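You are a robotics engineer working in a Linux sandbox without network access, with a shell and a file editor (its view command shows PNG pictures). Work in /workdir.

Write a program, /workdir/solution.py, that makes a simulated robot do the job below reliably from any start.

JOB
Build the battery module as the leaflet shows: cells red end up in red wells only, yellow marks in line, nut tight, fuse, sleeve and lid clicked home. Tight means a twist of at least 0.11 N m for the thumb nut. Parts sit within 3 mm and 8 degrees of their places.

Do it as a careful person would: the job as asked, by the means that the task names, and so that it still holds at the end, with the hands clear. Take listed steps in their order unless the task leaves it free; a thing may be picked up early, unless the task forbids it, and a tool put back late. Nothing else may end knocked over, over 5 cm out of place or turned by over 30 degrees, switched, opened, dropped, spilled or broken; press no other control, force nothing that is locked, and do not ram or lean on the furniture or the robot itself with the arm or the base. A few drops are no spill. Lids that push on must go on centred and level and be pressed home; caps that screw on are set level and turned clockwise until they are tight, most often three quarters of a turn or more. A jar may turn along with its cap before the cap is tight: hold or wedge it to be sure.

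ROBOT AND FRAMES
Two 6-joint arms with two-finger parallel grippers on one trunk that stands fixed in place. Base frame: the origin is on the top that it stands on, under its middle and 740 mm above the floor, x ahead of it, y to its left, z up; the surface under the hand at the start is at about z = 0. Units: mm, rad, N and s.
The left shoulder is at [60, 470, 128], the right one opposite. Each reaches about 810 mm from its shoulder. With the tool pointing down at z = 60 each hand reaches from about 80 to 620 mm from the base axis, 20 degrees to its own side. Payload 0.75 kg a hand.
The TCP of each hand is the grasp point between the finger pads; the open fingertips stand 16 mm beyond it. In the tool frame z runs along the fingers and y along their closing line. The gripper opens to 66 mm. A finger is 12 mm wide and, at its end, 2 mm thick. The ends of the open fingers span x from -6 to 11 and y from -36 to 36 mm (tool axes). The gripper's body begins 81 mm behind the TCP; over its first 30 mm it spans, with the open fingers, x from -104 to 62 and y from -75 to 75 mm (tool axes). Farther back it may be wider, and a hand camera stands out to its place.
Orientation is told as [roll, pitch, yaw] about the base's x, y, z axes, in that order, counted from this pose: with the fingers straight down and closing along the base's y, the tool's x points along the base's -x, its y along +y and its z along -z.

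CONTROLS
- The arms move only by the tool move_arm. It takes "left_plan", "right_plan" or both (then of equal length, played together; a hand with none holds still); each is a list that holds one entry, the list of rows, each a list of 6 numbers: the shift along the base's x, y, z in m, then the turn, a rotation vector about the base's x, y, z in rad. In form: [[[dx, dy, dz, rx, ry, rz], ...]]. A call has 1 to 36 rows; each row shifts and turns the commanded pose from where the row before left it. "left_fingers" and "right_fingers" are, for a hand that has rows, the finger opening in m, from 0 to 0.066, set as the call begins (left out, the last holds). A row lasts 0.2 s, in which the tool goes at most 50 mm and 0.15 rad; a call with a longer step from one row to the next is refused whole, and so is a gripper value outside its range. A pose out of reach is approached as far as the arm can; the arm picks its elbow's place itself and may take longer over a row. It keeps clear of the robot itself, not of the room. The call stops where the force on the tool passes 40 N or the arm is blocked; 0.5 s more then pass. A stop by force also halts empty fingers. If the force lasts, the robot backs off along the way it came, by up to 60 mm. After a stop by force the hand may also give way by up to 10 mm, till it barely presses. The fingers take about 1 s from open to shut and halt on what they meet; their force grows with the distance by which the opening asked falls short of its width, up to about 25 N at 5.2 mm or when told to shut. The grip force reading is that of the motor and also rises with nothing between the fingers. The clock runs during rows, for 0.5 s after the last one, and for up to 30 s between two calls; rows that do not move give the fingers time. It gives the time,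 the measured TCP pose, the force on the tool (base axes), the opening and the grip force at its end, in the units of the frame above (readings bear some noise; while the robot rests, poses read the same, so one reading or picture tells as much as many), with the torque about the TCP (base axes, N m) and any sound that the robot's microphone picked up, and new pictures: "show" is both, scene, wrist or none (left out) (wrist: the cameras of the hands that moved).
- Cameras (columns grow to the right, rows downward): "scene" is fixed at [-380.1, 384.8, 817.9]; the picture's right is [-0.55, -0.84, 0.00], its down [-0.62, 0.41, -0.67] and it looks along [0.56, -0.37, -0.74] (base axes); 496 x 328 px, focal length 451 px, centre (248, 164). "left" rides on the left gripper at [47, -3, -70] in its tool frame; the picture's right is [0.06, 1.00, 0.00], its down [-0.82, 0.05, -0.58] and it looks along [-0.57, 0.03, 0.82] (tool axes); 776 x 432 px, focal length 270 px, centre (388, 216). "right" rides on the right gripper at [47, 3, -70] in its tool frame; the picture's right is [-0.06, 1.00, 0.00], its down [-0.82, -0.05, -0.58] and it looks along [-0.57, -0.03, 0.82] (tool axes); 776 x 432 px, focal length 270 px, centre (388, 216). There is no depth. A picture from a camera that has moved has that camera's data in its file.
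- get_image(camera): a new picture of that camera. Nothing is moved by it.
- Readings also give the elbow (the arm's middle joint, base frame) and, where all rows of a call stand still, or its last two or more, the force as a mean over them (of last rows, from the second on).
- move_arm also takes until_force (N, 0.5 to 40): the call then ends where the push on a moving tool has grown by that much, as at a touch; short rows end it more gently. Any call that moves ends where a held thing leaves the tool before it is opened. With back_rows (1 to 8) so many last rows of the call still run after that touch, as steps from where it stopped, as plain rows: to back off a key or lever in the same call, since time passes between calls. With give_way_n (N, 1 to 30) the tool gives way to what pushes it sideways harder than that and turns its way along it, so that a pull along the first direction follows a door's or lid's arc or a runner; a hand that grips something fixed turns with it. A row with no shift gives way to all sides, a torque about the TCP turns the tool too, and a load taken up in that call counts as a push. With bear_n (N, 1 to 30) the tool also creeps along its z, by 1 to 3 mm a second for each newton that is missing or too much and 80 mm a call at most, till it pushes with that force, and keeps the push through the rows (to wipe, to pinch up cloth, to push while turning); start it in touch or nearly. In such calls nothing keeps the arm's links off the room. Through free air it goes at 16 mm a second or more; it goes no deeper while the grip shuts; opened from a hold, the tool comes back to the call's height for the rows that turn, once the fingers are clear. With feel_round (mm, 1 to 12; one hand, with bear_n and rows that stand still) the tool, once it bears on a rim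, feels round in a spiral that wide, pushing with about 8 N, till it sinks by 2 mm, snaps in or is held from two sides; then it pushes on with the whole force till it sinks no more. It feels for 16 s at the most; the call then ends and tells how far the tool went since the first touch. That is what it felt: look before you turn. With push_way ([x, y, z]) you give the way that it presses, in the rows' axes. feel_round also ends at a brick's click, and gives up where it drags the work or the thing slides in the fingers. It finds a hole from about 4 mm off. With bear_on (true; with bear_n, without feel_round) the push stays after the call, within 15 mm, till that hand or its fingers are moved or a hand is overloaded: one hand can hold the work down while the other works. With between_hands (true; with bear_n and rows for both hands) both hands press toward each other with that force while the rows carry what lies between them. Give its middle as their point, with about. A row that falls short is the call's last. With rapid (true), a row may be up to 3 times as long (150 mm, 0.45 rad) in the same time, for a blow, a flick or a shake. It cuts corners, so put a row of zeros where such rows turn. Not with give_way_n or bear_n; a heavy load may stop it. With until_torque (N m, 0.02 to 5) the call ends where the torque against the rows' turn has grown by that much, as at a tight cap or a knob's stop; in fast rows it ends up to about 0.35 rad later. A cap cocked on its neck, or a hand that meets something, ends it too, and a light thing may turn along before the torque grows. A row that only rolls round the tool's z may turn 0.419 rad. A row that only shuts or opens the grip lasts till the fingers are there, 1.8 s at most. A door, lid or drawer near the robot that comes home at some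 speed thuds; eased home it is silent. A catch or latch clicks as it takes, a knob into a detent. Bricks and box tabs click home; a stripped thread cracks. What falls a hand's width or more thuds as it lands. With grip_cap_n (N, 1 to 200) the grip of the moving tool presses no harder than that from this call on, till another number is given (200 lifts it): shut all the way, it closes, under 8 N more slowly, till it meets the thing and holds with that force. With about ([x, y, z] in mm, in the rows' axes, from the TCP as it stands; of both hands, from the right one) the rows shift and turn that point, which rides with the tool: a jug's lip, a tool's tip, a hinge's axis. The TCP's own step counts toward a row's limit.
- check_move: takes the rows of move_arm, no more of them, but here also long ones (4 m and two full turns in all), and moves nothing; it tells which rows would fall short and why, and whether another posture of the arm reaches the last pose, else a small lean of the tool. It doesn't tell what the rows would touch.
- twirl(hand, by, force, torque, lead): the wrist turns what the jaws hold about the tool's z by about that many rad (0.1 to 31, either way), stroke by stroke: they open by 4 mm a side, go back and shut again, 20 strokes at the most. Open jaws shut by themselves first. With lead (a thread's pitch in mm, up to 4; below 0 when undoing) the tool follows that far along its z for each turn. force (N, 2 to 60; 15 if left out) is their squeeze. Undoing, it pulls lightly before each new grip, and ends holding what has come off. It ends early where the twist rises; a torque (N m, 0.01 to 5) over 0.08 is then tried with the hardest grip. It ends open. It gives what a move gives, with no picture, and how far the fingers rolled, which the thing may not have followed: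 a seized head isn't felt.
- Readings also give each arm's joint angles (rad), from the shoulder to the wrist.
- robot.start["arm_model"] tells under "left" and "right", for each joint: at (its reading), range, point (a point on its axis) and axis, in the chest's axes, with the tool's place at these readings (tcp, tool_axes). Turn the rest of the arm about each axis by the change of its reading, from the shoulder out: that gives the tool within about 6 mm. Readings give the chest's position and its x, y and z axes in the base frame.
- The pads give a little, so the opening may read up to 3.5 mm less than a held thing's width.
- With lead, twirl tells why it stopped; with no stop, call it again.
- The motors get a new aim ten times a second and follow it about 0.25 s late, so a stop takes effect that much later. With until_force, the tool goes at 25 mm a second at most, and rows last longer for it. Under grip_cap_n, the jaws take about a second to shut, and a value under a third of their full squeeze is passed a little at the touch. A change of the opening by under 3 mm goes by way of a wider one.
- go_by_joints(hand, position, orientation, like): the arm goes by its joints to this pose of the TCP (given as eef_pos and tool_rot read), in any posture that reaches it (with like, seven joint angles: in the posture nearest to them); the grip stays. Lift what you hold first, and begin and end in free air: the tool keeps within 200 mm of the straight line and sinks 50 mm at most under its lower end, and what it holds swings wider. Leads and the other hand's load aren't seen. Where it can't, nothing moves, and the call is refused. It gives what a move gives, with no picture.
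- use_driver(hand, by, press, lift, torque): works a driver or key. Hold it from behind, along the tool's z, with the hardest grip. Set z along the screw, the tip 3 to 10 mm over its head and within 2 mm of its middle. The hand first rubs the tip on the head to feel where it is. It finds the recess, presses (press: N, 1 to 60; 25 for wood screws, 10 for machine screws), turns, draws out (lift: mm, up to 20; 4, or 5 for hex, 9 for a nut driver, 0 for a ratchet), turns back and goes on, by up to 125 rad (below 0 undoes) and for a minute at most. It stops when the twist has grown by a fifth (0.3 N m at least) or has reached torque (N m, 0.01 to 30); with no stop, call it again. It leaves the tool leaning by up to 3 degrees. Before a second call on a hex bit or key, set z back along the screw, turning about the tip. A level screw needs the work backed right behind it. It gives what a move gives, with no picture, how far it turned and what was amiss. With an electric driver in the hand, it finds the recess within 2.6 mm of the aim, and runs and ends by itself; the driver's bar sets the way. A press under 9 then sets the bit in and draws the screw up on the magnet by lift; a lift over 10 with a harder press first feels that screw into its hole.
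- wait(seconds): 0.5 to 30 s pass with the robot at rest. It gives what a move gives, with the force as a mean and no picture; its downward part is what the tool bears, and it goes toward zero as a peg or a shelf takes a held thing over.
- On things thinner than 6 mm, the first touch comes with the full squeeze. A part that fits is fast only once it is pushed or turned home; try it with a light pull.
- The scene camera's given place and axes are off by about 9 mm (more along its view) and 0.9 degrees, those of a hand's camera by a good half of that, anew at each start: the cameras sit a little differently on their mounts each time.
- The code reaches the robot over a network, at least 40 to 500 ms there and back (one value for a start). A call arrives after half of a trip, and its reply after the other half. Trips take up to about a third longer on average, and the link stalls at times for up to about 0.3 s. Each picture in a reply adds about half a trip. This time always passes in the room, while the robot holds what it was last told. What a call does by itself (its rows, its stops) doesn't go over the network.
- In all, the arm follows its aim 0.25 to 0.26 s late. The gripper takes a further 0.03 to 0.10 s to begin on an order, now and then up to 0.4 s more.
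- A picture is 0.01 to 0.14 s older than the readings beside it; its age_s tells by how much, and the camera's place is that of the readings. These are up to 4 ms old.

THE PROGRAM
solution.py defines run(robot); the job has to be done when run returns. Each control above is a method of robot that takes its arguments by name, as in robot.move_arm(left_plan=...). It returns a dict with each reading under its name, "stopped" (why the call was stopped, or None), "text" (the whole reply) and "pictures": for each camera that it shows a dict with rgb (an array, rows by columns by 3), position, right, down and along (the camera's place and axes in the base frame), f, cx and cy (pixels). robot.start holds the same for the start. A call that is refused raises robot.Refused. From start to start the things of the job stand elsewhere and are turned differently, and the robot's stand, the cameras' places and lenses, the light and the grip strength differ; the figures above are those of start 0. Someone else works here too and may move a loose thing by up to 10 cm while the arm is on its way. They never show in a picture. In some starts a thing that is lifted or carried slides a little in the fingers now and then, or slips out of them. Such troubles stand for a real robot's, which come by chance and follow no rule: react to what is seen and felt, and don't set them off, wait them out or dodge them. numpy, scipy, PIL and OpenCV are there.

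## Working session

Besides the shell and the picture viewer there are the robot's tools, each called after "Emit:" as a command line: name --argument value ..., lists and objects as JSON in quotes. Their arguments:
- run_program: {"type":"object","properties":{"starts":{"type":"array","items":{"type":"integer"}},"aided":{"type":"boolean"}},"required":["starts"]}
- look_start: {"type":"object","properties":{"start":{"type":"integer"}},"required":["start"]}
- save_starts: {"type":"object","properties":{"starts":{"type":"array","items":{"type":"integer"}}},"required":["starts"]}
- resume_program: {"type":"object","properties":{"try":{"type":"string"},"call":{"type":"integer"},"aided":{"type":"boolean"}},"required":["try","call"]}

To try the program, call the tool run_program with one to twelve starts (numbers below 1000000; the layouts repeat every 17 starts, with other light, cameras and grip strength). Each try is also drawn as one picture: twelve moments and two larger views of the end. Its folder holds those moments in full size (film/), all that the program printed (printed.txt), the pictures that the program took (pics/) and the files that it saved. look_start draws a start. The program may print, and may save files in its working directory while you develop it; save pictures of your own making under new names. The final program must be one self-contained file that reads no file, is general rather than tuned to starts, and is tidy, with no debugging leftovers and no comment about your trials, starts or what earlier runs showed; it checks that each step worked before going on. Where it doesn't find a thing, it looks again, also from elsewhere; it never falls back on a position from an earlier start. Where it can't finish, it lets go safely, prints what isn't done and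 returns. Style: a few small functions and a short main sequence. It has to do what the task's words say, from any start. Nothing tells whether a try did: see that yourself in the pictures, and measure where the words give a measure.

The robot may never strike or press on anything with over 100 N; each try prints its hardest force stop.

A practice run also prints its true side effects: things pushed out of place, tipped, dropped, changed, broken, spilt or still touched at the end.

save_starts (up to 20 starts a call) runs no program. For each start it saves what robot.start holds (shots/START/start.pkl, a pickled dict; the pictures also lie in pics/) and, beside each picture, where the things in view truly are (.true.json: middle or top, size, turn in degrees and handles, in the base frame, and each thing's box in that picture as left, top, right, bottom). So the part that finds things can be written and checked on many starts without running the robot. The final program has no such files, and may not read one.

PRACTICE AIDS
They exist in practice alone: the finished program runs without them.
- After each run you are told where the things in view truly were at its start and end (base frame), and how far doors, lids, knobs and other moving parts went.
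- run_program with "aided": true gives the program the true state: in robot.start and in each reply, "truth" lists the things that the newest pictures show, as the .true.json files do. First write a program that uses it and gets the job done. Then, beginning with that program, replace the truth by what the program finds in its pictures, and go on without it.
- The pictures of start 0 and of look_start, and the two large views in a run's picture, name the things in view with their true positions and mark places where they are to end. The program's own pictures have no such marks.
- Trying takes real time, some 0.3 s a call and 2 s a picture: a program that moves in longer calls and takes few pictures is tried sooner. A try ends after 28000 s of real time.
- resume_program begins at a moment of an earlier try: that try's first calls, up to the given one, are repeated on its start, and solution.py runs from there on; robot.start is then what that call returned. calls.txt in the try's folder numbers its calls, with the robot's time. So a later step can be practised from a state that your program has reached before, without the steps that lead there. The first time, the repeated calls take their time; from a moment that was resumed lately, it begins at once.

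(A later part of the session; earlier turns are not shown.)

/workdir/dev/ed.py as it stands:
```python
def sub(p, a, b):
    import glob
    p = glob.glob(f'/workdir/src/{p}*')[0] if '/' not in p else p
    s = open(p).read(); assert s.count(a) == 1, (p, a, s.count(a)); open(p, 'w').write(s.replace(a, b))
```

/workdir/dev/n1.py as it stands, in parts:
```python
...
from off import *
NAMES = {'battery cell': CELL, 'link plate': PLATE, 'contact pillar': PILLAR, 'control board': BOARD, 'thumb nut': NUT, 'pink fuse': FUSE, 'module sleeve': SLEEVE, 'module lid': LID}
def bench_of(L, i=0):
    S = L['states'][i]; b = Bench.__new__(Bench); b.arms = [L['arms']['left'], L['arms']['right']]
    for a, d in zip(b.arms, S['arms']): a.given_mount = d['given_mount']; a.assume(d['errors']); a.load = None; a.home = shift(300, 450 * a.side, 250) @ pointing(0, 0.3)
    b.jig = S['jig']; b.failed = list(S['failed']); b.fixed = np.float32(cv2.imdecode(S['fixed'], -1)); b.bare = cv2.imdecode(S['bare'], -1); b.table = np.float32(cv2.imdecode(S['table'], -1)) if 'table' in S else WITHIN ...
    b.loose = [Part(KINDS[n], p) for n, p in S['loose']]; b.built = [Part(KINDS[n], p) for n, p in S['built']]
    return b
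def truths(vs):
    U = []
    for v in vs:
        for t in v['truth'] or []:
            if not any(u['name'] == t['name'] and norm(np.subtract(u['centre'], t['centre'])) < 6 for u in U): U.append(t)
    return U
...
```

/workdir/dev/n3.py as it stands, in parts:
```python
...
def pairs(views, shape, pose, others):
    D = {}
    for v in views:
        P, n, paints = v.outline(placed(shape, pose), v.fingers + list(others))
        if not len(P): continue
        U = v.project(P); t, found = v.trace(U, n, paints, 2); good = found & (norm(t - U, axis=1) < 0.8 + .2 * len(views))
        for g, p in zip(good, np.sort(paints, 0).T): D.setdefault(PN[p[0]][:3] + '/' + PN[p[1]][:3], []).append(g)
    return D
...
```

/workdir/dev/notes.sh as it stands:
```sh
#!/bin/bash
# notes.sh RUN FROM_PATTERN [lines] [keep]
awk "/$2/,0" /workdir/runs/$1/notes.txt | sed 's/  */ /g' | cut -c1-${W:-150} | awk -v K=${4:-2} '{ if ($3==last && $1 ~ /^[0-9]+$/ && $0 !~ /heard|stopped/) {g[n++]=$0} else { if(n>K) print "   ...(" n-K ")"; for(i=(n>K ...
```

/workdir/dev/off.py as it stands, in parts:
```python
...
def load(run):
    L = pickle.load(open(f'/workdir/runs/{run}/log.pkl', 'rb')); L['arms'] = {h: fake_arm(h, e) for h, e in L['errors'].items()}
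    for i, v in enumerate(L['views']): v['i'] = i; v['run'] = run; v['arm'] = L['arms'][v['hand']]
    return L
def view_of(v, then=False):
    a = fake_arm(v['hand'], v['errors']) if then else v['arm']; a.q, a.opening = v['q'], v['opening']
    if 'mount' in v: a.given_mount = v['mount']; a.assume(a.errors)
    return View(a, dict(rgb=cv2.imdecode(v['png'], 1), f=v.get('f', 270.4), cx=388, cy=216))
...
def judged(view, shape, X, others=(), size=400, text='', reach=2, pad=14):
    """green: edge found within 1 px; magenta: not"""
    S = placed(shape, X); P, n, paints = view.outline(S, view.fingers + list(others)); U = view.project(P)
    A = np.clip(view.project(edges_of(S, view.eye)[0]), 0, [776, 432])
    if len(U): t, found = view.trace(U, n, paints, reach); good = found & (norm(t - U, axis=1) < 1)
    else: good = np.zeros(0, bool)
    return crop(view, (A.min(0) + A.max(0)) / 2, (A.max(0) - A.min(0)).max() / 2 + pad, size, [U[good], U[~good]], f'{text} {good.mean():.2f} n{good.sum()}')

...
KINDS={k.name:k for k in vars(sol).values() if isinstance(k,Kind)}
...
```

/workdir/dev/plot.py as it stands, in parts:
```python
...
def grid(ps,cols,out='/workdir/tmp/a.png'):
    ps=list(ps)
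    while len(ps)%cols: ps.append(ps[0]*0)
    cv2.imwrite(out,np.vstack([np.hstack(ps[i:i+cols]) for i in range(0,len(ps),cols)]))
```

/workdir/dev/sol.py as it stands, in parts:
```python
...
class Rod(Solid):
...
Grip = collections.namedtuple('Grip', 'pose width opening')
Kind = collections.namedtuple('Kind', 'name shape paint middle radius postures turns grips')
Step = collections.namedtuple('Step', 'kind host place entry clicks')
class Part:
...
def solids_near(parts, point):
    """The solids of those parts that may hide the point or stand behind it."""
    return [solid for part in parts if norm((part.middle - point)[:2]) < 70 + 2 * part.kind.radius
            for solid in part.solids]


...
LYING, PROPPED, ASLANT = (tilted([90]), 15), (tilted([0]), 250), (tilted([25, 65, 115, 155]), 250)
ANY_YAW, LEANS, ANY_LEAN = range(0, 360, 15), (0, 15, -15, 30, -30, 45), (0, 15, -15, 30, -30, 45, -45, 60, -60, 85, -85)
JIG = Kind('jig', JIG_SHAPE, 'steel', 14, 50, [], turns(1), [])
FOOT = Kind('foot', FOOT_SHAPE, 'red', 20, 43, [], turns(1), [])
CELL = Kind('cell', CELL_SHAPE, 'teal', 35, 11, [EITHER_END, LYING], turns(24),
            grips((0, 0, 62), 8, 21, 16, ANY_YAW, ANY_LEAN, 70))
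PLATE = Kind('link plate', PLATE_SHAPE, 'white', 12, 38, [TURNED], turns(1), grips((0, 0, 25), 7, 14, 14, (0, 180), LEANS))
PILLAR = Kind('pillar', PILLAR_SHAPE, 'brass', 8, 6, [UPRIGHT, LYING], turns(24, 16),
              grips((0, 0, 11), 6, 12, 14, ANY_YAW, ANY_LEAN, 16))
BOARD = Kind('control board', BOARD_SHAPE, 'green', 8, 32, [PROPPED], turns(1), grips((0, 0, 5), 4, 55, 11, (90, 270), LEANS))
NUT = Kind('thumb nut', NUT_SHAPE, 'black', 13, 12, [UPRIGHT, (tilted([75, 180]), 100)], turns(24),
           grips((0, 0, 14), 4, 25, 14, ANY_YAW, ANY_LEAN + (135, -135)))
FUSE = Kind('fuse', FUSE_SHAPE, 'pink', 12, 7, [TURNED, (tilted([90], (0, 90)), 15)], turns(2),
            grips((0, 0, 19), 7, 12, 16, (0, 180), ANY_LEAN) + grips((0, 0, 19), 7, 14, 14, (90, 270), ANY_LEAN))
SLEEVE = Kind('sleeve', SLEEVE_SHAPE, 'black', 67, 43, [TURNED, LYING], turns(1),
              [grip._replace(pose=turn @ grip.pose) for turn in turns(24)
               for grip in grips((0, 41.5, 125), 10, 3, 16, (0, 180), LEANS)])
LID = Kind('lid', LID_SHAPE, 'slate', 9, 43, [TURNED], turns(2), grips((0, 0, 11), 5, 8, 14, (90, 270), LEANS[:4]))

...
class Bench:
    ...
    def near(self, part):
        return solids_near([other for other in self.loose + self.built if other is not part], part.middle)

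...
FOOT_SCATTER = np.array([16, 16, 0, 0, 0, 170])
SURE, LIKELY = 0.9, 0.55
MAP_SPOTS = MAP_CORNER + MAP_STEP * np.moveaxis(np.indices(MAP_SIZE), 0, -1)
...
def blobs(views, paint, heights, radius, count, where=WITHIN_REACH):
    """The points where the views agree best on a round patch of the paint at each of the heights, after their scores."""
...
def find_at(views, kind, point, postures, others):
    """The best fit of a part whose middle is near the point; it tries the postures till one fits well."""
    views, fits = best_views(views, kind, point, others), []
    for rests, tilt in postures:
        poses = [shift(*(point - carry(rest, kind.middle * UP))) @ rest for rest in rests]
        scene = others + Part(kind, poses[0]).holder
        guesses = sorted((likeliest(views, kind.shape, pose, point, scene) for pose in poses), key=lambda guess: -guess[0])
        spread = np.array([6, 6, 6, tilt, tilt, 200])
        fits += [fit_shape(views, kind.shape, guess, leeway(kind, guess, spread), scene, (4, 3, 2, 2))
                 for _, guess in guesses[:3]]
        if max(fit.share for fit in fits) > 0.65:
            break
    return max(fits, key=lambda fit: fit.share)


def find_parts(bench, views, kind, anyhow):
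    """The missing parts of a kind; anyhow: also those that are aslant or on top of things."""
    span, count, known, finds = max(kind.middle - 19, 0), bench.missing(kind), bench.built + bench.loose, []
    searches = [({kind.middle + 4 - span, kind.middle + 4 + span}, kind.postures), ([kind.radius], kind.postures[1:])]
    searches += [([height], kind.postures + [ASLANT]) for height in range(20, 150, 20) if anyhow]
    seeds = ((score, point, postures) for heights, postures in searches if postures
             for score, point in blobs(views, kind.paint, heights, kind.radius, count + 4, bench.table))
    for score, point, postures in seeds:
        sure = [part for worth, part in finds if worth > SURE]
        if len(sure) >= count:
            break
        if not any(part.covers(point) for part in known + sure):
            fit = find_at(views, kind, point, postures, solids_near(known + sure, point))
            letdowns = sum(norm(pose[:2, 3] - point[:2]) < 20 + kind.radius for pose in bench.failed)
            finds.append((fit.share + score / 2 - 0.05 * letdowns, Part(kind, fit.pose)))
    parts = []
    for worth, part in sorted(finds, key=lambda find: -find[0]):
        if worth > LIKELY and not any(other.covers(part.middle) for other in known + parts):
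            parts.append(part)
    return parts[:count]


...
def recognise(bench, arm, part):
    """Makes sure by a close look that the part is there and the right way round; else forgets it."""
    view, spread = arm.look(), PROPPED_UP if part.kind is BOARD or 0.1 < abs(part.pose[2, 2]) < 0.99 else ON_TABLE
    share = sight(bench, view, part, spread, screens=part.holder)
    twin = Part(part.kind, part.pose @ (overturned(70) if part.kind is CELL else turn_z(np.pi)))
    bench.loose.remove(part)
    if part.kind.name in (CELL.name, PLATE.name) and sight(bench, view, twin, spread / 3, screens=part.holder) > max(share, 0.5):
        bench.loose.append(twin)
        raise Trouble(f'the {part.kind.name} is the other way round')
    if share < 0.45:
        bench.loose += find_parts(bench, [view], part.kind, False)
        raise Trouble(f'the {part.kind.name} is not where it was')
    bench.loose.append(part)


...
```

```bash
cd /workdir/dev && cat > n6.py <<'E'
"""n6.py NAME RUN... : per-paint-pair shares of logged fits"""
from n3 import *
name = sys.argv[1]; kind = getattr(sol, name); TOT = collections.defaultdict(list); P = []
for run in sys.argv[2:]:
    L = load(run); n = 0
    for v in L['views']:
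        fs = [f for f in v['fits'] if f[0] == name and f[3] > 0.45]
        if not fs: continue
        view = view_of(v, True); X = fs[-1][2]; held = v['opening'] < max(g.width for g in kind.grips) + 1
        for k, g in pairs([view], kind.shape, X, []).items(): TOT[held, k] += g
        if n < 4: P.append(judged(view, kind.shape, X, [], 200, text=f"{run[-2:]}:{v['i']}")); n += 1
for k in sorted(TOT): print(k, f'{np.mean(TOT[k]):.2f}', len(TOT[k]))
grid(P[:32], 8)
E
python n6.py PILLAR 025_start{18,19,20,22,24,28,31,32}
```

```text
(False, 'bra/dar') 0.17 476
(False, 'tab/bra') 0.88 1691
(True, 'bra/dar') 0.08 912
(True, 'tab/bra') 0.94 1497
```

View /workdir/tmp/a.png

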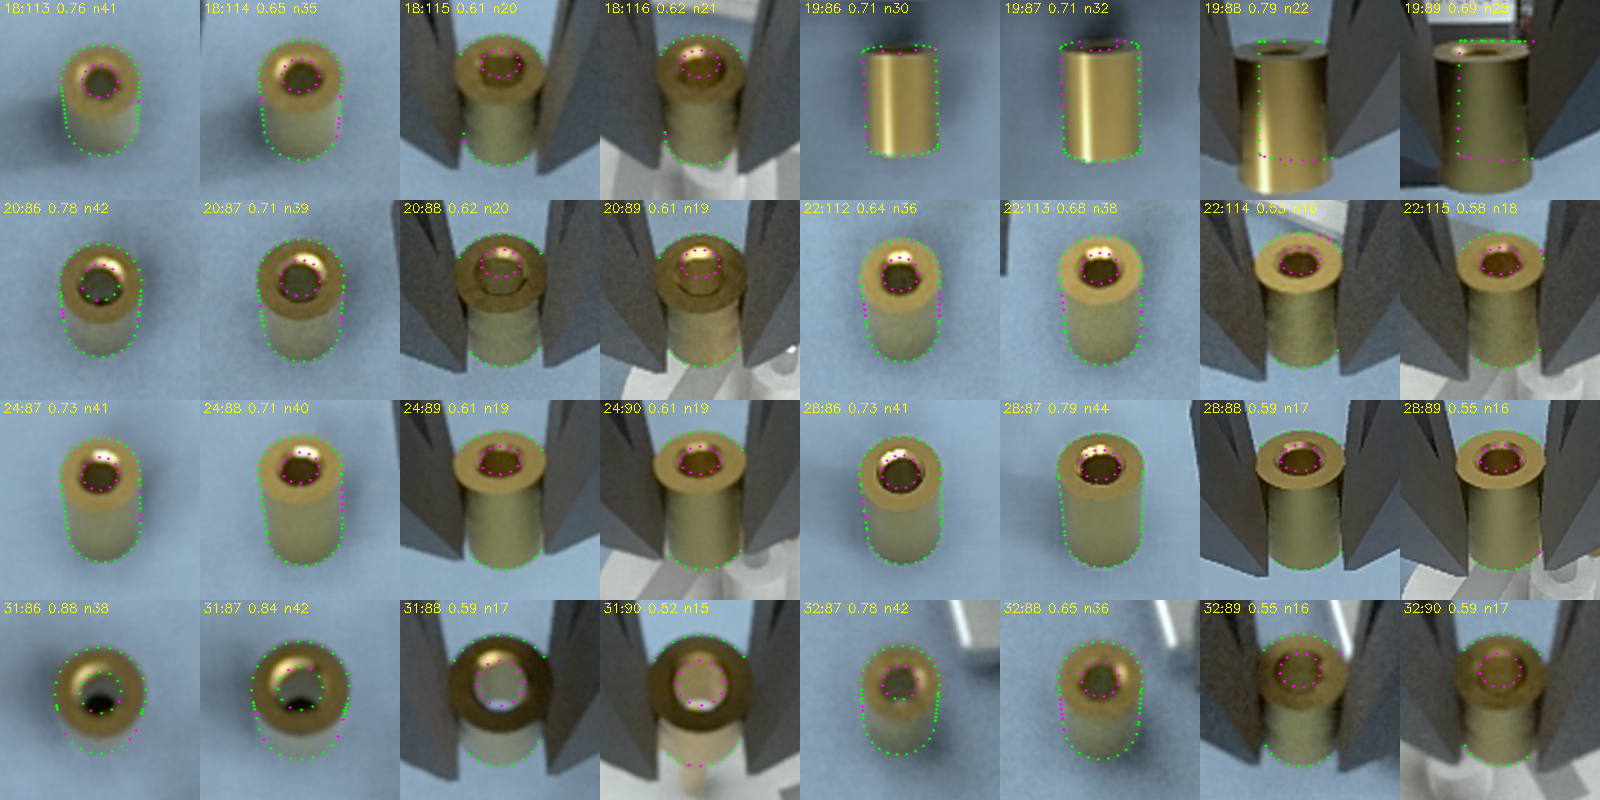

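```bash
cd /workdir/dev && W=175 ./notes.sh 025_start19 "== step 8" 70 1
```

```text
== step 8 pillar 320
PLAN 320 7.3 3s right pillar RELAY [ 149. -314. 14. -0. 45. 72.] [196. -10. 18. 0. -45. -30.]
 321 l travel [300.1 450.1 249.9 0.2 -16.6 -0.1] F [ 5.1 -1.9 4.7] w 66.1 
 322 r travel [ 150.4 -310.9 60.2 0.5 44.7 72.7] F [1.3 1.2 3.9] w 50.0 
 v86 fit PILLAR 0.65 n30 [ 143.9 -331.1 6.3 -179.5 89.8 -107.9] d [ 0.9 -0.1 -0.3 8.1 2.3 -0. ]
 324 r take_hold [ 149.8 -311. 35.4 0.6 44.9 72.7] F [2.1 1.4 3.9] w 25.9 
 v87 fit PILLAR 0.65 n32 [ 144.1 -331. 6.6 -179.2 89.9 -107.7] d [-0.3 -0.2 0.1 1.4 -0.8 0. ]
 326 r glide [ 148.5 -313.6 27.6 0.7 44.9 72.8] F [-0.1 0.8 3.8] w 25.9 
   ...(1)
 328 r glide [ 149.2 -313.7 14.7 0.4 45. 72.4] F [-0.8 1. 3.4] w 25.9 
 329 r grip [ 149.2 -313.8 14.6 0.4 45. 72.4] F [-1.2 1. 4.2] w 10.1 
 330 r lift [ 149.4 -312.7 39.6 0.4 46.5 72. ] F [-1.8 -1.6 -6.3] w 10.1 
 v88 fit PILLAR 0.69 n24 [ 145.1 -333.5 19.4 -176.6 78.2 -107.6] d [ 13.1 -1. -3.3 38.1 177.2 -5.4]
 332 r travel [179.3 2.3 55.8 -5. -54.4 -25.8] F [0.9 4.2 3.6] w 10.1 
 v89 fit PILLAR 0.62 n25 [198.6 -11. 38.4 0.7 2.7 -30.2] d [-0.7 0.2 0.2 11.9 32.5 0. ]
 334 r put_down [180.5 1.5 31.6 -6.2 -55.9 -24.7] F [-1. 2.9 3.2] w 10.1 
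 335 r glide [181.1 1. 30.4 -6.5 -56.3 -24.2] F [-0.1 6.2 0.2] w 10.1 
   ...(2)
 338 r glide [183.1 -1.2 23.8 -6. -56.3 -24.8] F [ 1.2 -2.7 4. ] w 10.1 {'right hand out of reach, approached as far as the arm can': "row 1 (row 1: the arm would meet the rob
TROUBLE 338 right hand out of reach, approached as far as the arm can
 339 r grip [183.2 -1.3 23.6 -6.1 -56.3 -24.8] F [ 1.4 -3.2 2.8] w 10.1 
 340 r travel [166.1 -71.5 59.2 0.2 31.3 124.7] F [0.4 2.7 3.7] w 10.1 
 341 r travel [167.4 -72.4 56.6 0.7 33.8 123.5] F [ -1.9 -11.4 1. ] w 10.1 
 v90 fit PILLAR 0.77 n30 [179.1 -84.1 32.2 161. 89.3 -79.6] d [ 0. 0.1 -0.2 2.6 -5.8 0. ]
 343 r put_down [168.1 -70.6 34.5 0.8 33.9 123.7] F [1.8 2.3 2.8] w 10.1 
 344 r glide [168.1 -70.4 31.9 0.9 34. 123.7] F [0. 1.2 2.9] w 10.1 
   ...(3)
 348 r glide [168. -69.9 22.8 0.8 33.9 123.6] F [0.8 1.8 3. ] w 10.1 
 349 r grip [167.7 -69.5 22.1 0.8 33.7 123.7] F [0.3 3.3 2.3] w 17.1 
 350 r let_go [167.6 -69.5 44.9 2.1 35.4 124.2] F [ 0.3 -2. -5.4] w 17.1 
 351 r let_go [167.8 -68.5 70.3 2.3 35.4 124.3] F [-0.6 -0.9 -5.3] w 65.5 
PLAN 351 8.2 4s right pillar RELAY [169. -68. 5. -1. -46. -60.] [196. -10. 18. 0. 45. 150.]
 352 r travel [170.4 -68.5 43.8 -0. -44. -60.1] F [0.4 1.9 2.1] w 49.7 
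   ...(1)
 354 r travel [168.6 -71.8 46.7 -0.9 -46.3 -60. ] F [ -0.1 -14.3 0.8] w 49.7 
 v91 fit PILLAR 0.69 n40 [171.9 -75.4 4.7 143.4 89.1 -93.7] d [ -6.2 1.4 10. -61.2 -0.3 0.9]
 356 r take_hold [161.4 -64.4 30.7 -1. -46.2 -56.7] F [ -1. -12.9 2. ] w 25.5 
 v92 fit PILLAR 0.71 n42 [171.6 -75.3 4.9 144.6 89. -92. ] d [-0.2 0.2 0.2 -7. 0.8 -0. ]
 358 r glide [162. -61.6 22.9 -1.1 -46.2 -56.5] F [ -1.2 -12.7 1.7] w 25.5 
   ...(2)
 361 r glide [161.9 -60.2 15.6 -0.3 -46.6 -57.3] F [ 0.4 7.4 10.8] w 25.2 
 362 r grip [161.5 -59.5 15.9 -0. -46.4 -57.2] F [0.6 1.8 9.8] w 10.1 
 363 r lift [159.9 -58.7 30.7 -2.1 -47.2 -55.5] F [-0.1 -2.4 -4.9] w 10.1 
 v93 fit PILLAR 0.64 n23 [ 171. -74.3 20.3 123.9 87.8 -113.7] d [-0.6 -1. -0.9 19.4 -6.2 0. ]
 365 r travel [192.7 -12.2 184.5 0.4 42.9 149.9] F [ 0.9 7.3 -3.2] w 10.1 
 366 r travel [192.9 -10. 53.2 0.2 42.6 150. ] F [0. 2.6 3.8] w 10.1 
 v94 fit PILLAR 0.86 n31 [202.1 -13.8 34. 1.1 0.7 -29.6] d [-0.1 0. 0.5 10.2 -9.8 0. ]
 368 r put_down [192. -9.3 30.9 0.3 42.1 150.3] F [ 0.7 -3.5 3. ] w 10.1 
 369 r glide [192. -7.6 29.3 0.3 42.1 150.3] F [ -1.6 -15. 2.2] w 10.1 
   ...(5)
 375 r glide [194.3 -6.9 20.5 -0.3 42.1 149.8] F [-1.3 4.8 10.4] w 10.1 
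 376 r ease [194.3 -6.9 20.5 -0.4 42.2 149.8] F [0.2 7.7 8.8] w 10.1 
   ...(1)
 378 r ease [194.2 -6.9 20.5 -0.4 42.2 149.8] F [0.3 7.7 3.9] w 10.1 
 379 r grip [193.2 -8. 18.3 0.2 41.8 150.2] F [0.9 5.6 1.5] w 17.1 
 380 r let_go [192.7 -10.9 34.8 2.2 42.8 151.2] F [ 0.2 -1.6 -5.5] w 17.1 
 381 r let_go [192.4 -10.6 59.7 2.4 42.9 151.2] F [-0.5 -0.8 -5.7] w 65.8 
PLAN 381 0.5 0s left pillar build [ 202. -13. 22. -1. 2. -104.] [268. 51. 120. -0. -0. 1.]
 382 r travel [ 300.4 -453.8 245.6 -0.5 -18. 0.9] F [5.4 2. 5.3] w 65.8 
 383 l travel [ 199.5 -14.3 71. -0.5 1.3 -104.7] F [-0.4 1.2 1.9] w 50.0 
 v95 fit PILLAR 0.72 n42 [204. -11.7 -0.8 0.9 0.1 -29.4] d [ 1.2 1.6 -1.8 -9.5 -19. -0. ]
 385 l take_hold [ 202.1 -12.6 46.3 0.4 0.7 -104.8] F [ 0. -2.8 3.7] w 25.9 
 v96 fit PILLAR 0.64 n37 [204.1 -11.6 -0.6 1. -0.1 -29.4] d [ 0. 0.1 0.3 2.5 -3.7 0. ]
 387 l glide [ 203.8 -13. 38.5 0.4 0.7 -104.7] F [ 0.2 -1.9 4.2] w 25.9 
   ...(2)
 390 l glide [ 204.2 -11.2 19.7 0.1 1.3 -104.5] F [-2.8 12.1 1.2] w 25.9 
 391 l grip [ 204.2 -12.3 19.7 0.2 1. -104.4] F [-1.1 4.9 0.1] w 10.8 
 392 l lift [ 204.5 -12.6 41.9 -0.6 2.6 -104.3] F [ 0. -0.9 -5.6] w 10.8 
 v97 fit PILLAR 0.53 n18 [204.6 -10.9 22.2 3.5 1.4 -29.4] d [ 0.4 -0.1 0.3 19.8 4.5 0. ]
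 394 l travel [267.3 50.8 173.3 -0.1 -1.1 0.6] F [ 5.1 -12.3 1.6] w 10.8 
```

```bash
cd /workdir/dev && cat ed.py && cp -r ../src ../tmp/src_025 && python - <<'E'
from ed import sub
sub('25', "PILLAR_SHAPE = [Rod('brass', 0, 16, 5.95), Rod('dark', -0.01, 16.01, 2.7)]", "PILLAR_SHAPE = [Rod('brass', 0, 16, 5.95)]")
E
cat > n7.py <<'E'
"""n7.py KIND RUN... : each posture's share at true places, in survey views and first close looks"""
from n1 import *
kind = getattr(sol, sys.argv[1]); tn = [k for k, v in NAMES.items() if v is kind][0]
for run in sys.argv[2:]:
    L = load(run); b = bench_of(L); vs = [v for v in L['views'] if v['tag'] == 'cal']; V = [view_of(v) for v in vs]; T = truths(vs); out = []
    for p in b.loose:
        t = [t for t in T if t['name'] == tn and norm(p.middle - t['centre']) < 20]
        if p.kind is kind and t: out.append(f"S{t[0]['tilt']}: " + '/'.join(f'{find_at(V, kind, p.middle, [post], b.near(p)).share:.2f}' for post in kind.postures))
    for v in L['views']:
        fs = [f for f in v['fits'] if f[0] == sys.argv[1]]
        if fs and 45 < v['opening']:
            p = Part(kind, fs[0][2]); t = [t for t in v['truth'] or [] if t['name'] == tn and norm(p.middle - t['centre']) < 20]; view = view_of(v, True)
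            o = solids_near([Part(KINDS[n], X) for n, X in v['parts'] if n != kind.name or norm(X[:3, 3] - fs[0][1][:3, 3]) > 1], p.middle)
            out.append(f"v{v['i']}:{t[0]['tilt'] if t else 'NO'}: " + '/'.join(f'{find_at([view], kind, p.middle, [post], o).share:.2f}' for post in kind.postures))
    print(run, '  '.join(out).replace('0.', '.'), flush=True)
E
(python n7.py PILLAR 025_start{18,19,20,22,24,27,28,30,31,32} 024_start{19,33,26,31} > ../tmp/o1.txt &  python n7.py NUT 025_start{18,19,20,22,24,27,28,30,31,32} 024_start{19,33,26,31} > ../tmp/o2.txt; wait); cat ../tmp/o1.txt ../tmp/o2.txt
```

```text
def sub(p, a, b):
    import glob
    p = glob.glob(f'/workdir/src/{p}*')[0] if '/' not in p else p
    s = open(p).read(); assert s.count(a) == 1, (p, a, s.count(a)); open(p, 'w').write(s.replace(a, b))
025_start18 S0: .95/.71  S0: .82/.52  v113:0: .87/.38  v120:0: .88/.60  v122:0: .87/.60  v126:90: .26/.91  v127:90: .52/.89  v131:0: .79/.52
025_start19 S90: .60/.94  S90: .57/.86  v86:90: .44/.85  v91:90: .47/.87  v95:180: .76/.53  v112:90: .54/.77
025_start20 S0: .94/.63  S0: .88/.60  v86:0: .77/.36  v93:0: .80/.38
025_start22 S0: .89/.63  S0: .77/.62  v112:0: .77/.57  v119:0: .89/.54
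025_start24 S0: .96/.53  S0: .84/.72  v87:0: .87/.56  v94:0: .80/.33
025_start27 S0: .71/.55  S0: .88/.46  v106:0: .83/.33  v114:0: .87/.68
025_start28 S0: .97/.70  S0: .93/.60  v86:0: .81/.56  v95:0: .91/.65
025_start30 S0: .95/.62  S0: .97/.79  v136:0: .90/.62  v143:0: .80/.31  v168:0: .91/.51
025_start31 S0: .87/.58  S0: .92/.64  v86:0: .80/.34  v93:0: .74/.28  v94:0: .67/.45
025_start32 S0: .84/.75  S0: .88/.64  v87:0: .85/.50  v94:0: .83/.55  v95:0: .77/.37
024_start19 S90: .61/.96  S90: .58/.85  v86:90: .58/.79  v90:NO: .67/.38  v97:90: .35/.64
024_start33 S90: .73/.91  S0: .80/.62  v88:0: .91/.50  v95:90: .45/.83  v99:0: .83/.69
024_start26 S0: .90/.53  S0: .90/.65  v86:0: .81/.38  v93:0: .88/.60
024_start31 S0: .89/.53  S0: .80/.61  v87:0: .76/.34  v95:0: .74/.25  v96:0: .76/.45
025_start18 S0: .97/.54  v147:0: .68/.34  v151:0: .90/.39
025_start19 S0: .96/.49  v126:0: .72/.39  v130:0: .87/.40
025_start20 S0: .85/.64  v109:0: .91/.41
025_start22 S0: .97/.51  v137:0: .83/.35
025_start24 S0: .95/.48  v121:0: .83/.32
025_start27 S0: .84/.36  v128:0: .85/.40
025_start28 S0: .94/.60  v109:0: .89/.38
025_start30 S0: .91/.48  v182:0: .89/.43
025_start31 v108:NO: .20/.37  v109:NO: .20/.21  v110:NO: .22/.32  v111:NO: .26/.30  v112:NO: .00/.00  v113:NO: .00/.00  v114:NO: .08/.14  v115:NO: .22/.25
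025_start32 v142:NO: .20/.33  v144:NO: .12/.42  v168:NO: .00/.02  v169:NO: .48/.44  v170:NO: .24/.40  v171:NO: .24/.35  v172:NO: .63/.36
024_start19 S0: .96/.49
024_start33 S0: .97/.59  v125:0: .86/.51  v129:0: .87/.47
024_start26 S0: .80/.53  v123:0: .82/.41
024_start31 v112:NO: .43/.31  v113:NO: .24/.16  v114:NO: .16/.37  v138:0: .82/.34
```

```bash
cd /workdir/dev && python - <<'E'
from ed import sub
sub('50', "Kind = collections.namedtuple('Kind', 'name shape paint middle radius postures turns grips')",
 "# proof: the share of its edges that a picture has to show before a part is believed to be there\nKind = collections.namedtuple('Kind', 'name shape paint proof middle radius postures turns grips')")
for a, b in [("JIG_SHAPE, 'steel', ", .4), ("FOOT_SHAPE, 'red', ", .4), ("CELL_SHAPE, 'teal', ", .4), ("PLATE_SHAPE, 'white', ", .5), ("PILLAR_SHAPE, 'brass', ", .6), ("BOARD_SHAPE, 'green', ", .4),
             ("NUT_SHAPE, 'black', ", .65), ("FUSE_SHAPE, 'pink', ", .5), ("SLEEVE_SHAPE, 'black', ", .4), ("LID_SHAPE, 'slate', ", .5)]:
    sub('50', a, a + f'{b}, ')
sub('60', "SURE, LIKELY = 0.9, 0.55", "SURE, LIKELY = 0.5, 0.2")
sub('60', "for fit in fits) > 0.65:", "for fit in fits) > kind.proof + 0.22:")
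sub('60', """    searches = [({kind.middle + 4 - span, kind.middle + 4 + span}, kind.postures), ([kind.radius], kind.postures[1:])]
    searches += [([height], kind.postures + [ASLANT]) for height in range(20, 150, 20) if anyhow]
    seeds = ((score, point, postures) for heights, postures in searches if postures
             for score, point in blobs(views, kind.paint, heights, kind.radius, count + 4, bench.table))
""", """    upright = {kind.middle + 4 - span, kind.middle + 4 + span}
    searches = [(upright, kind.postures, 3), ([kind.radius], kind.postures[1:], 6), (upright, kind.postures[:1], 24)]
    searches += [([height], kind.postures + [ASLANT], 4) for height in range(20, 150, 20) if anyhow]
    seeds = ((score, point, postures) for heights, postures, more in searches if postures
             for score, point in blobs(views, kind.paint, heights, kind.radius, count + more, bench.table))
""")
sub('60', "(fit.share + score / 2 - 0.05", "(fit.share - kind.proof + score / 2 - 0.05")
sub('80', "    if share < 0.45:\n", "    if share < part.kind.proof:\n")
E
export OMP_NUM_THREADS=1; (python n4.py 025_start{18,19,20,22,23,24} 024_start{21,25} > ../tmp/o1.txt &  python n4.py 025_start{27,28,29,30,31,32} 024_start{26,33} > ../tmp/o2.txt; wait); cat ../tmp/o1.txt ../tmp/o2.txt
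```

```text
025_start18 41s cel .42+.43 (.40+.30) pla .93+.80 pil .85+.66 boa .59+.55 nut .97+.65 fus .96+.62 sle - lid - (.36+.23) MISSING1
025_start19 25s cel .58+.35 (.48+.36) pla .96+.76 pil .85+.62 boa .51+.51 (.07+.16) nut .95+.50 (.45+.54) fus .96+.54 sle - lid .98+.55
025_start20 34s cel .63+.45 (.30+.43) pla .74+.69 pil .85+.61 boa .65+.42 nut .87+.52 (.60+.46) fus .93+.50 sle - lid .99+.66
025_start22 16s cel .53+.38 pla .96+.77 pil .94+.67 (.49+.31) boa .61+.47 nut .97+.55 fus .83+.67 sle - lid .91+.47
025_start23 23s cel .67+.43 (.35+.25) pla .86+.79 pil .93+.61 boa .59+.59 nut .97+.60 fus .92+.43 sle - (.20+.36) lid .99+.67
025_start24 14s cel .75+.40 pla .76+.76 pil .90+.59 boa .53+.60 nut .92+.57 (.53+.61) fus .90+.64 sle - lid .98+.68
024_start21 37s cel .74+.49 pla .78+.80 pil .88+.52 (.58+.42) boa .48+.52 nut .86+.66 fus .93+.67 sle - lid - (.39+.26) MISSING1
024_start25 30s cel .69+.48 pla .82+.78 pil .93+.63 boa .47+.55 nut .92+.65 fus .89+.58 sle - lid - (.36+.21) MISSING1
025_start27 55s cel .62+.46 (.38+.31) pla .95+.74 pil .88+.60 boa .52+.60 nut .95+.62 fus .90+.64 sle - (.36+.20) lid .94+.68
025_start28 14s cel .55+.42 pla .85+.79 pil .95+.54 boa .74+.43 nut .94+.62 fus .91+.66 sle - lid .99+.64
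025_start29 23s cel .63+.53 (.35+.31) pla .73+.78 pil .94+.61 boa .63+.53 nut .96+.57 fus .96+.70 sle - lid .99+.57
025_start30 12s cel .71+.40 pla .85+.76 pil .93+.59 boa .60+.61 nut .89+.56 fus .96+.56 sle - lid .98+.65
025_start31 41s cel .65+.40 (.28+.62) pla .78+.72 pil .77+.57 (.40+.23) boa .39+.54 nut .89+.44 (.61+.45) fus .95+.61 sle - lid .97+.52
025_start32 38s cel .54+.47 (.38+.27) pla .83+.78 pil .80+.69 boa .58+.63 nut .86+.43 (.66+.40) fus .95+.70 sle - lid .91+.64
024_start26 55s cel .65+.44 (.32+.30) 
    FALSE link plate [ -16.2 -206.2   1.2] tilt 0 .48+.68 true [([-36.0, -192.0, 25.0], 0)]
 pla - (.28+.34) pil .91+.59 boa .62+.49 nut .81+.55 (.62+.46) fus .86+.54 sle - lid .90+.54
024_start33 24s cel .65+.47 (.38+.38) pla .87+.66 pil .94+.54 boa .73+.44 nut .97+.52 fus .96+.58 sle - lid .99+.64
```

```bash
cd /workdir/dev && grep -E "^(== step|PLAN|TROUBLE|SURVEY|   level|truth)" ../runs/025_start30/notes.txt | sed 's/  */ /g' | cut -c1-200 | sed -n 1,75p
```

```text
SURVEY v8..29 46 s sle(346,-171,69) cel(307,196,44/180) cel(308,296,44/180) cel(181,84,34) cel(163,185,34) cel(308,247,42/180) cel(256,196,42) cel(260,218,16/90) pla(376,49,12) boa(114,-37,9) lid(448,
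== step 0 cell 60
PLAN 60 0.2 2s left cell build [256. 196. 77. -0. 0. -55.] [237. 1. 95. 0. -0. -75.]
 level 0.1 offset [0 0] miss [ 0.3 -0.8] error 0.0
truth [([236.0, 0.0, 60.0], -110.0, 0, [25.0, 95.0])]
== step 1 cell 95
PLAN 95 0.4 1s left cell build [164. 185. 69. -0. -0. -73.] [ 258. 15. 95. 0. -0. -135.]
 level -0.1 offset [0 0] miss [ 0.4 -0.2] error 0.0
truth [([256.0, 12.0, 60.0], -87.0, 0, [25.0, 95.0])]
== step 2 cell 131
PLAN 131 0.3 1s left cell build [181. 84. 69. -0. -0. -79.] [216. 14. 95. 0. -0. -45.]
 level 0.2 offset [0 0] miss [ 0.3 -0.7] error 0.0
truth [([214.0, 12.0, 60.0], -155.0, 0, [25.0, 95.0])]
== step 3 cell 166
PLAN 166 12.0 22s left cell RELAY [303. 191. 75. -0. -60. 49.] [127. 190. 18. -0. 30. -0.]
PLAN 190 6.7 8s left cell RELAY [ 63. 189. 13. 1. 45. -179.] [ 336. -6. 68. -0. -45. -135.]
PLAN 223 0.2 1s right cell build [332. -11. 71. -1. 1. 60.] [236. -23. 96. -0. 0. 75.]
 level 28.6 offset [0 0] miss [ 0.3 -0.1] error 0.0
 level -0.0 offset [0 0] miss [1. 0.6] error 0.6
truth [([235.0, -24.0, 60.0], 13.0, 0, [25.0, 95.0])]
== step 4 cell 269
PLAN 269 7.2 3s left cell build [308. 247. 77. -0. 0. -48.] [237. 24. 95. 0. 0. -60.]
 level 18.5 offset [0 0] miss [-0.1 -0. ] error 0.0
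truth [([235.0, 24.0, 60.0], -102.0, 180, [25.0, 95.0])]
== step 5 cell 299
PLAN 299 7.2 2s left cell build [308. 296. 79. 0. -0. -40.] [215. -10. 95. 0. -0. -74.]
 level 19.1 offset [0 0] miss [-0.4 0.8] error 0.0
truth [([214.0, -12.0, 60.0], -121.0, 180, [25.0, 95.0])]
== step 6 cell 329
PLAN 329 20.8 1s right cell build [259. 186. 22. -0. -45. 87.] [253. -8. 93. 0. 45. 151.]
TROUBLE 332 the cell is not where it was
SURVEY v83..104 9 s sle(346,-171,69) cel(252,248,46) pla(376,49,14) boa(113,-36,8) lid(448,-336,9) nut(147,-151,14) pil(212,-120,8) pil(464,-210,11) fus(247,-167,11)
PLAN 377 11.0 7s left cell RELAY [ 257. 250. 79. 0. -45. -156.] [186. 240. 17. -0. 45. -60.]
PLAN 400 8.8 5s left cell RELAY [184. 244. 19. 0. 5. -60.] [182. 242. 19. -0. 5. -60.]
PLAN 424 8.5 5s left cell RELAY [181. 243. 18. -0. 5. -60.] [182. 242. 19. -0. 5. -60.]
PLAN 447 8.5 5s left cell RELAY [182. 242. 18. 0. 5. -60.] [182. 242. 19. -0. 5. -60.]
TROUBLE 449 the cell is not where it was
PLAN 449 9.5 5s left cell RELAY [190. 302. 21. 0. 4. -75.] [196. 266. 19. 0. 5. 0.]
PLAN 471 19.7 1s left cell build [ 135. 266. 16. -0. 45. -180.] [ 263. -8. 93. 0. -45. -150.]
 level 17.2 offset [0 0] miss [ 0.7 -0.2] error 0.0
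truth [([256.0, -12.0, 60.0], 95.0, 180, [25.0, 95.0])]
== step 7 link plate 498
PLAN 498 0.5 0s left link plate build [375. 49. 36. 1. -1. -72.] [237. 3. 119. -0. -0. -0.]
 level 1.1 offset [0 0] miss [-0.1 -0.8] error 0.0
truth [([236.0, -1.0, 110.0], -90.0, 0, [85.0, 135.0])]
== step 8 pillar 533
PLAN 533 1.2 0s right pillar build [ 211. -122. 21. -0. -15. 71.] [212. -0. 120. -0. -15. 30.]
 level 0.7 offset [0 0] miss [-0.4 2.1] error 0.0
truth [([214.0, 1.0, 107.0], -10.0, 0, [99.0, 115.0])]
== step 9 pillar 567
PLAN 567 0.5 0s right pillar build [ 464. -210. 24. -0. 0. 12.] [259. -1. 120. 0. -0. -0.]
 level 20.3 offset [0 0] miss [2.3 1.4] error 0.0
 level 20.2 offset [0 0] miss [2.1 1.8] error 0.0
 level 19.9 offset [0.5 0. ] miss [2.3 1.2] error 0.0
 level 19.9 offset [-0.5 0.4] miss [2.4 1.2] error 0.0
 level 20.1 offset [ 0.1 -0.8] miss [2.6 1. ] error 0.0
 level 20.2 offset [0.6 0.7] miss [2.3 1.1] error 0.0
 level 19.7 offset [-1.1 -0.2] miss [2. 1.9] error 0.0
 level 19.3 offset [ 1. -0.7] miss [2.2 1.5] error 0.0
 level 19.6 offset [-0.4 1.3] miss [2.1 0.8] error 0.0
 level 19.4 offset [-0.7 -1.3] miss [0.9 0.5] error 0.0
TROUBLE 708 the pillar does not go home
PLAN 723 1.0 0s right pillar build [ 170. -93. 17. -0. 0. -165.] [ 260. 2. 121. 0. 0. -178.]
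 level -2.1 offset [0 0] miss [ 1.2 -0. ] error 0.0
truth [([258.0, 1.0, 107.0], -21.0, 0, [99.0, 115.0])]
== step 10 control board 763
PLAN 763 5.4 0s left control board build [116. -38. 17. -0. -15. 157.] [239. 4. 133. 0. -15. -88.]
 level 0.6 offset [0 0] miss [-2.2 -2.3] error 0.0
truth [([234.0, -2.0, 123.0], -88.0, 0, [115.0, 130.0])]
== step 11 thumb nut 803
PLAN 803 0.2 0s right thumb nut build [ 147. -152. 27. 0. -0. 82.] [237. 4. 156. -0. 0. 76.]
 level 0.4 offset [0 0] miss [ 0.3 -0.2] error 0.0
TROUBLE 901 stopped in row 31 (right hand): the torque grew by the amount asked; the commanded pose is now the measured on
truth [([234.0, -2.0, 151.0], 51.0, 1, [140.0, 161.0])]
== step 12 fuse 911
```

```bash
cd /workdir/dev && W=150 ./notes.sh 025_start30 "== step 9" 62 8; python - <<'E'
from n1 import *
L=load('025_start30'); seen=[]
for v in L['views'][:110]:
    for t in v['truth'] or []:
        if t['name']=='battery cell' and t['centre'][1]>60 and not any(norm(np.subtract(t['centre'],s))<5 for s in seen): seen.append(t['centre']); print(v['i'],t['centre'],t['tilt'])
E
```

```text
== step 9 pillar 567
PLAN 567 0.5 0s right pillar build [ 464. -210. 24. -0. 0. 12.] [259. -1. 120. 0. -0. -0.]
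 568 r travel [ 465.1 -209.8 70.4 0.1 -0.3 12.8] F [1.8 0.7 4. ] w 50.0 
 v143 fit PILLAR 0.64 n37 [ 461.5 -212. 1.5 0.2 -0.2 12.4] d [-2.8 -1.1 -1.5 5. -7.3 0. ]
 570 r take_hold [ 462.8 -211.1 44.7 0.4 -0.7 12.7] F [1.6 1.6 3.2] w 26.0 
 v144 fit PILLAR 0.68 n40 [ 461.3 -212. 1.2 0.2 -0.2 12.4] d [-0.2 0. -0.3 0.5 -0.5 0. ]
 572 r glide [ 461.9 -211.9 37.2 0.4 -0.8 12.5] F [0.2 0.3 4.4] w 26.0 
 573 r glide [ 460.1 -212.9 28.4 0.3 -0.5 12.2] F [-2.3 -1.3 1.6] w 26.0 
 574 r glide [ 461.1 -212.4 22.4 0.3 -0.5 12.3] F [-0.3 -0.5 3.1] w 26.0 
 575 r grip [ 461.6 -211.9 22.1 0.4 -0.8 12.3] F [2.8 1.8 3.9] w 10.9 
 576 r lift [ 461.2 -211.8 45.1 -0.4 1.2 12.2] F [-0.1 -0.9 -5.3] w 10.9 
 v145 fit PILLAR 0.57 n21 [ 462.6 -211.3 16.5 -0.6 14. 12.3] d [ 2.5 0.1 -7.7 -1.4 214. 0.7]
 578 r travel [248.9 0.1 183.8 0.9 -13.2 0.2] F [0.8 3.7 4.8] w 10.9 
 v146 fit PILLAR 0.56 n20 [257. 0.7 156.6 0.5 -0.4 0.5] d [-0.1 -0. 0.1 -2.7 0.4 0. ]
 v146 fit JIG 0.89 n51 [235.7 0.1 0.2 -0. 0. 0.3] d [-1.1 -0.5 0.2 -0.3 0.4 -0.7]
 v146 fit PLATE 0.88 n281 [236.4 0.5 85.5 -0. -0.2 -1. ] d [ -0.5 1.5 0.1 -0.2 -0.3 -16. ]
 580 r line_up [249.4 1. 171.5 0.8 -13.2 -0.7] F [1.4 1.7 4.3] w 10.9 
 v147 fit PILLAR 0.56 n20 [257.6 1.4 144.2 0.4 -0.5 -0.5] d [ 0. 0. -0. 1.7 -2.2 -0. ]
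 v147 fit JIG 0.92 n47 [235.5 0.3 0.2 -0. -0. 0.3] d [-1.3 -0.3 0.2 -0.3 -0.1 0.1]
 v147 fit PLATE 0.90 n279 [236.3 0.6 85.7 -0. -0.2 -1.1] d [ 0.1 -0.1 0.1 -0. -0.2 -2.9]
 582 r glide [251.5 -0.4 168.2 0.5 -13.2 -0.9] F [1.4 4.9 3.1] w 10.9 
 583 r glide [251.4 -0.3 164.4 0.7 -13.2 -1.2] F [1.1 2.4 3.8] w 10.9 
 584 r glide [251.1 -0.3 161. 0.7 -13.2 -1.4] F [1.4 2.4 4.2] w 10.9 
 585 r glide [250.9 -0.3 160. 0.7 -13.1 -1.4] F [2. 2.5 2.9] w 10.9 
 v148 fit PILLAR 0.53 n18 [259.1 -0.1 132.9 0.7 -0.6 -1.2] d [ 0. 0.1 0. 6.7 -2.6 -0. ]
 v148 fit JIG 0.91 n41 [235.6 0.1 0.3 -0. -0. 0.3] d [-1.2 -0.5 0.3 -0.3 -0. -0.1]
 v148 fit PLATE 0.88 n268 [236.3 0.4 85.8 -0. -0.2 -1. ] d [-0. -0. 0. -0. -0. 1.4]
 587 r glide [249.7 -1.1 156.4 0.4 -13. -1.3] F [1.4 4.9 3.2] w 10.9 
 588 r glide [249.9 -0. 153.9 0.7 -13.1 -1.2] F [0.4 2.1 3. ] w 10.9 
 589 r glide [250. 0.3 151.4 0.7 -13.1 -1.2] F [-0.5 2.7 3.6] w 10.9 
 590 r glide [249.9 -0.5 149.4 0.6 -13.2 -1.1] F [0.7 4.2 3. ] w 10.9 
 591 r glide [250.9 0.5 147.6 0.9 -13.4 -1. ] F [1.3 5.5 7.1] w 10.9 
 592 r glide [251.7 0.7 147.4 1.4 -13.7 -1.1] F [ 2. 7. 10.2] w 10.9 
 593 r glide [252.4 1.3 147.6 2. -13.9 -1.4] F [ 1.2 6.8 15. ] w 10.9 
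 level 20.3 offset [0 0] miss [2.3 1.4] error 0.0
 594 r line_up [249.5 -0.8 169.4 0.3 -12.8 -1.1] F [ -4.2 -13. -4.1] w 10.9 
 v149 fit PILLAR 0.57 n21 [257.6 -0.5 142.3 0.1 -0.3 -0.9] d [-0.1 -0.1 0.1 -3.7 -0.1 0. ]
 v149 fit JIG 0.92 n47 [235.7 0.3 0.1 -0. 0. 0.3] d [-1.1 -0.3 0.1 -0.1 0.2 0.5]
 v149 fit PLATE 0.89 n285 [237.1 0.9 85.7 -0. -0.2 0.4] d [ 0.6 0.2 0.1 -0.1 -0.1 25.3]
 596 r glide [250.1 1.5 167.5 0.9 -12.9 -1. ] F [-0.3 2.2 3.3] w 10.9 
 597 r glide [250. 1.3 162.7 0.8 -12.9 -0.8] F [-0.8 4.1 3.4] w 10.9 
 598 r glide [251.3 1. 160.8 0.8 -12.9 -0.8] F [0.6 3.8 4.1] w 10.9 
 v150 fit PILLAR 0.54 n19 [259.3 1.6 133.6 0.8 -0.5 -0.5] d [-0. 0. 0. 2.8 -2.1 0. ]
 v150 fit JIG 0.89 n41 [235.8 0.2 0.2 -0. 0. 0.3] d [-1.1 -0.4 0.2 -0.2 0.1 -1.1]
 v150 fit PLATE 0.90 n276 [237.1 0.6 85.8 -0. -0.2 0.4] d [-0. -0.1 0. -0. 0. 1.7]
 600 r glide [251.3 0.9 157.9 0.8 -12.9 -0.7] F [-0.1 2.8 4.3] w 10.9 
 601 r glide [251.1 0.2 154.8 0.6 -12.8 -0.8] F [1.2 3.3 3.5] w 10.9 
 602 r glide [251.2 0.4 152.1 0.8 -12.9 -1. ] F [1.1 2.8 4.6] w 10.9 
 603 r glide [251. 0.8 150. 0.9 -12.9 -1.1] F [1.6 1.1 3.3] w 10.9 
 604 r glide [251.6 1.3 147.6 1.2 -13. -1.3] F [1.7 4.7 7.4] w 10.9 
 605 r glide [253.1 2.3 147.3 1.6 -13.6 -1.3] F [ 2. 5.4 12.2] w 10.9 
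 level 20.2 offset [0 0] miss [2.1 1.8] error 0.0
 606 r line_up [250.5 0.4 169.3 0.2 -12.7 0.3] F [ -4.6 -14.6 -4.6] w 10.9 
 v151 fit PILLAR 0.57 n21 [258.6 0.7 142.6 0.1 -0.4 0.5] d [ 0. -0. -0. -0.7 -2.9 0. ]
 v151 fit JIG 0.87 n47 [235.7 0.3 0.3 -0. 0. 0.4] d [-1.1 -0.3 0.3 -0.6 0.2 1. ]
 v151 fit PLATE 0.90 n289 [237.3 0.5 85.9 -0. -0.2 0.6] d [ 0.2 -0.2 0.1 -0. -0.1 1. ]
 608 r glide [251.1 1.9 164.9 0.6 -12.8 0.7] F [0.9 6.6 2.5] w 10.9 
 609 r glide [250.8 0.6 158.3 0.2 -12.7 1. ] F [1.3 8. 2.5] w 10.9 
 v152 fit PILLAR 0.50 n17 [258.9 1.4 131. 0.4 -0.7 1.1] d [ 0.1 0.1 -0. 4. -4.8 0. ]
 v152 fit JIG 0.91 n42 [235.6 0.5 0.2 -0. -0. 0.4] d [-1.3 -0.1 0.2 -0.1 -0.1 0.7]
 v152 fit PLATE 0.89 n272 [237.1 0.7 85.9 -0. -0.2 0.5] d [ 0. 0.1 0. -0. 0. -1.3]
 611 r glide [250.9 0.3 155.8 0.1 -12.6 1.1] F [1.7 9.6 1.9] w 10.9 
0 [163.0, 184.0, 35.0] 0
0 [255.0, 244.0, 43.0] 0
0 [308.0, 293.0, 43.0] 180
0 [255.0, 194.0, 43.0] 0
0 [307.0, 194.0, 43.0] 180
0 [181.0, 83.0, 35.0] 0
0 [307.0, 243.0, 43.0] 180
32 [256.0, 195.0, 69.0] 1
39 [165.0, 184.0, 62.0] 1
46 [181.0, 84.0, 59.0] 2
53 [306.0, 193.0, 67.0] 179
54 [98.0, 188.0, 47.0] 91
55 [96.0, 188.0, 10.0] 90
57 [96.0, 186.0, 36.0] 90
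70 [306.0, 246.0, 68.0] 179
77 [306.0, 297.0, 68.0] 178
107 [252.0, 246.0, 68.0] 2
108 [171.0, 266.0, 47.0] 92
109 [170.0, 267.0, 10.0] 90
```

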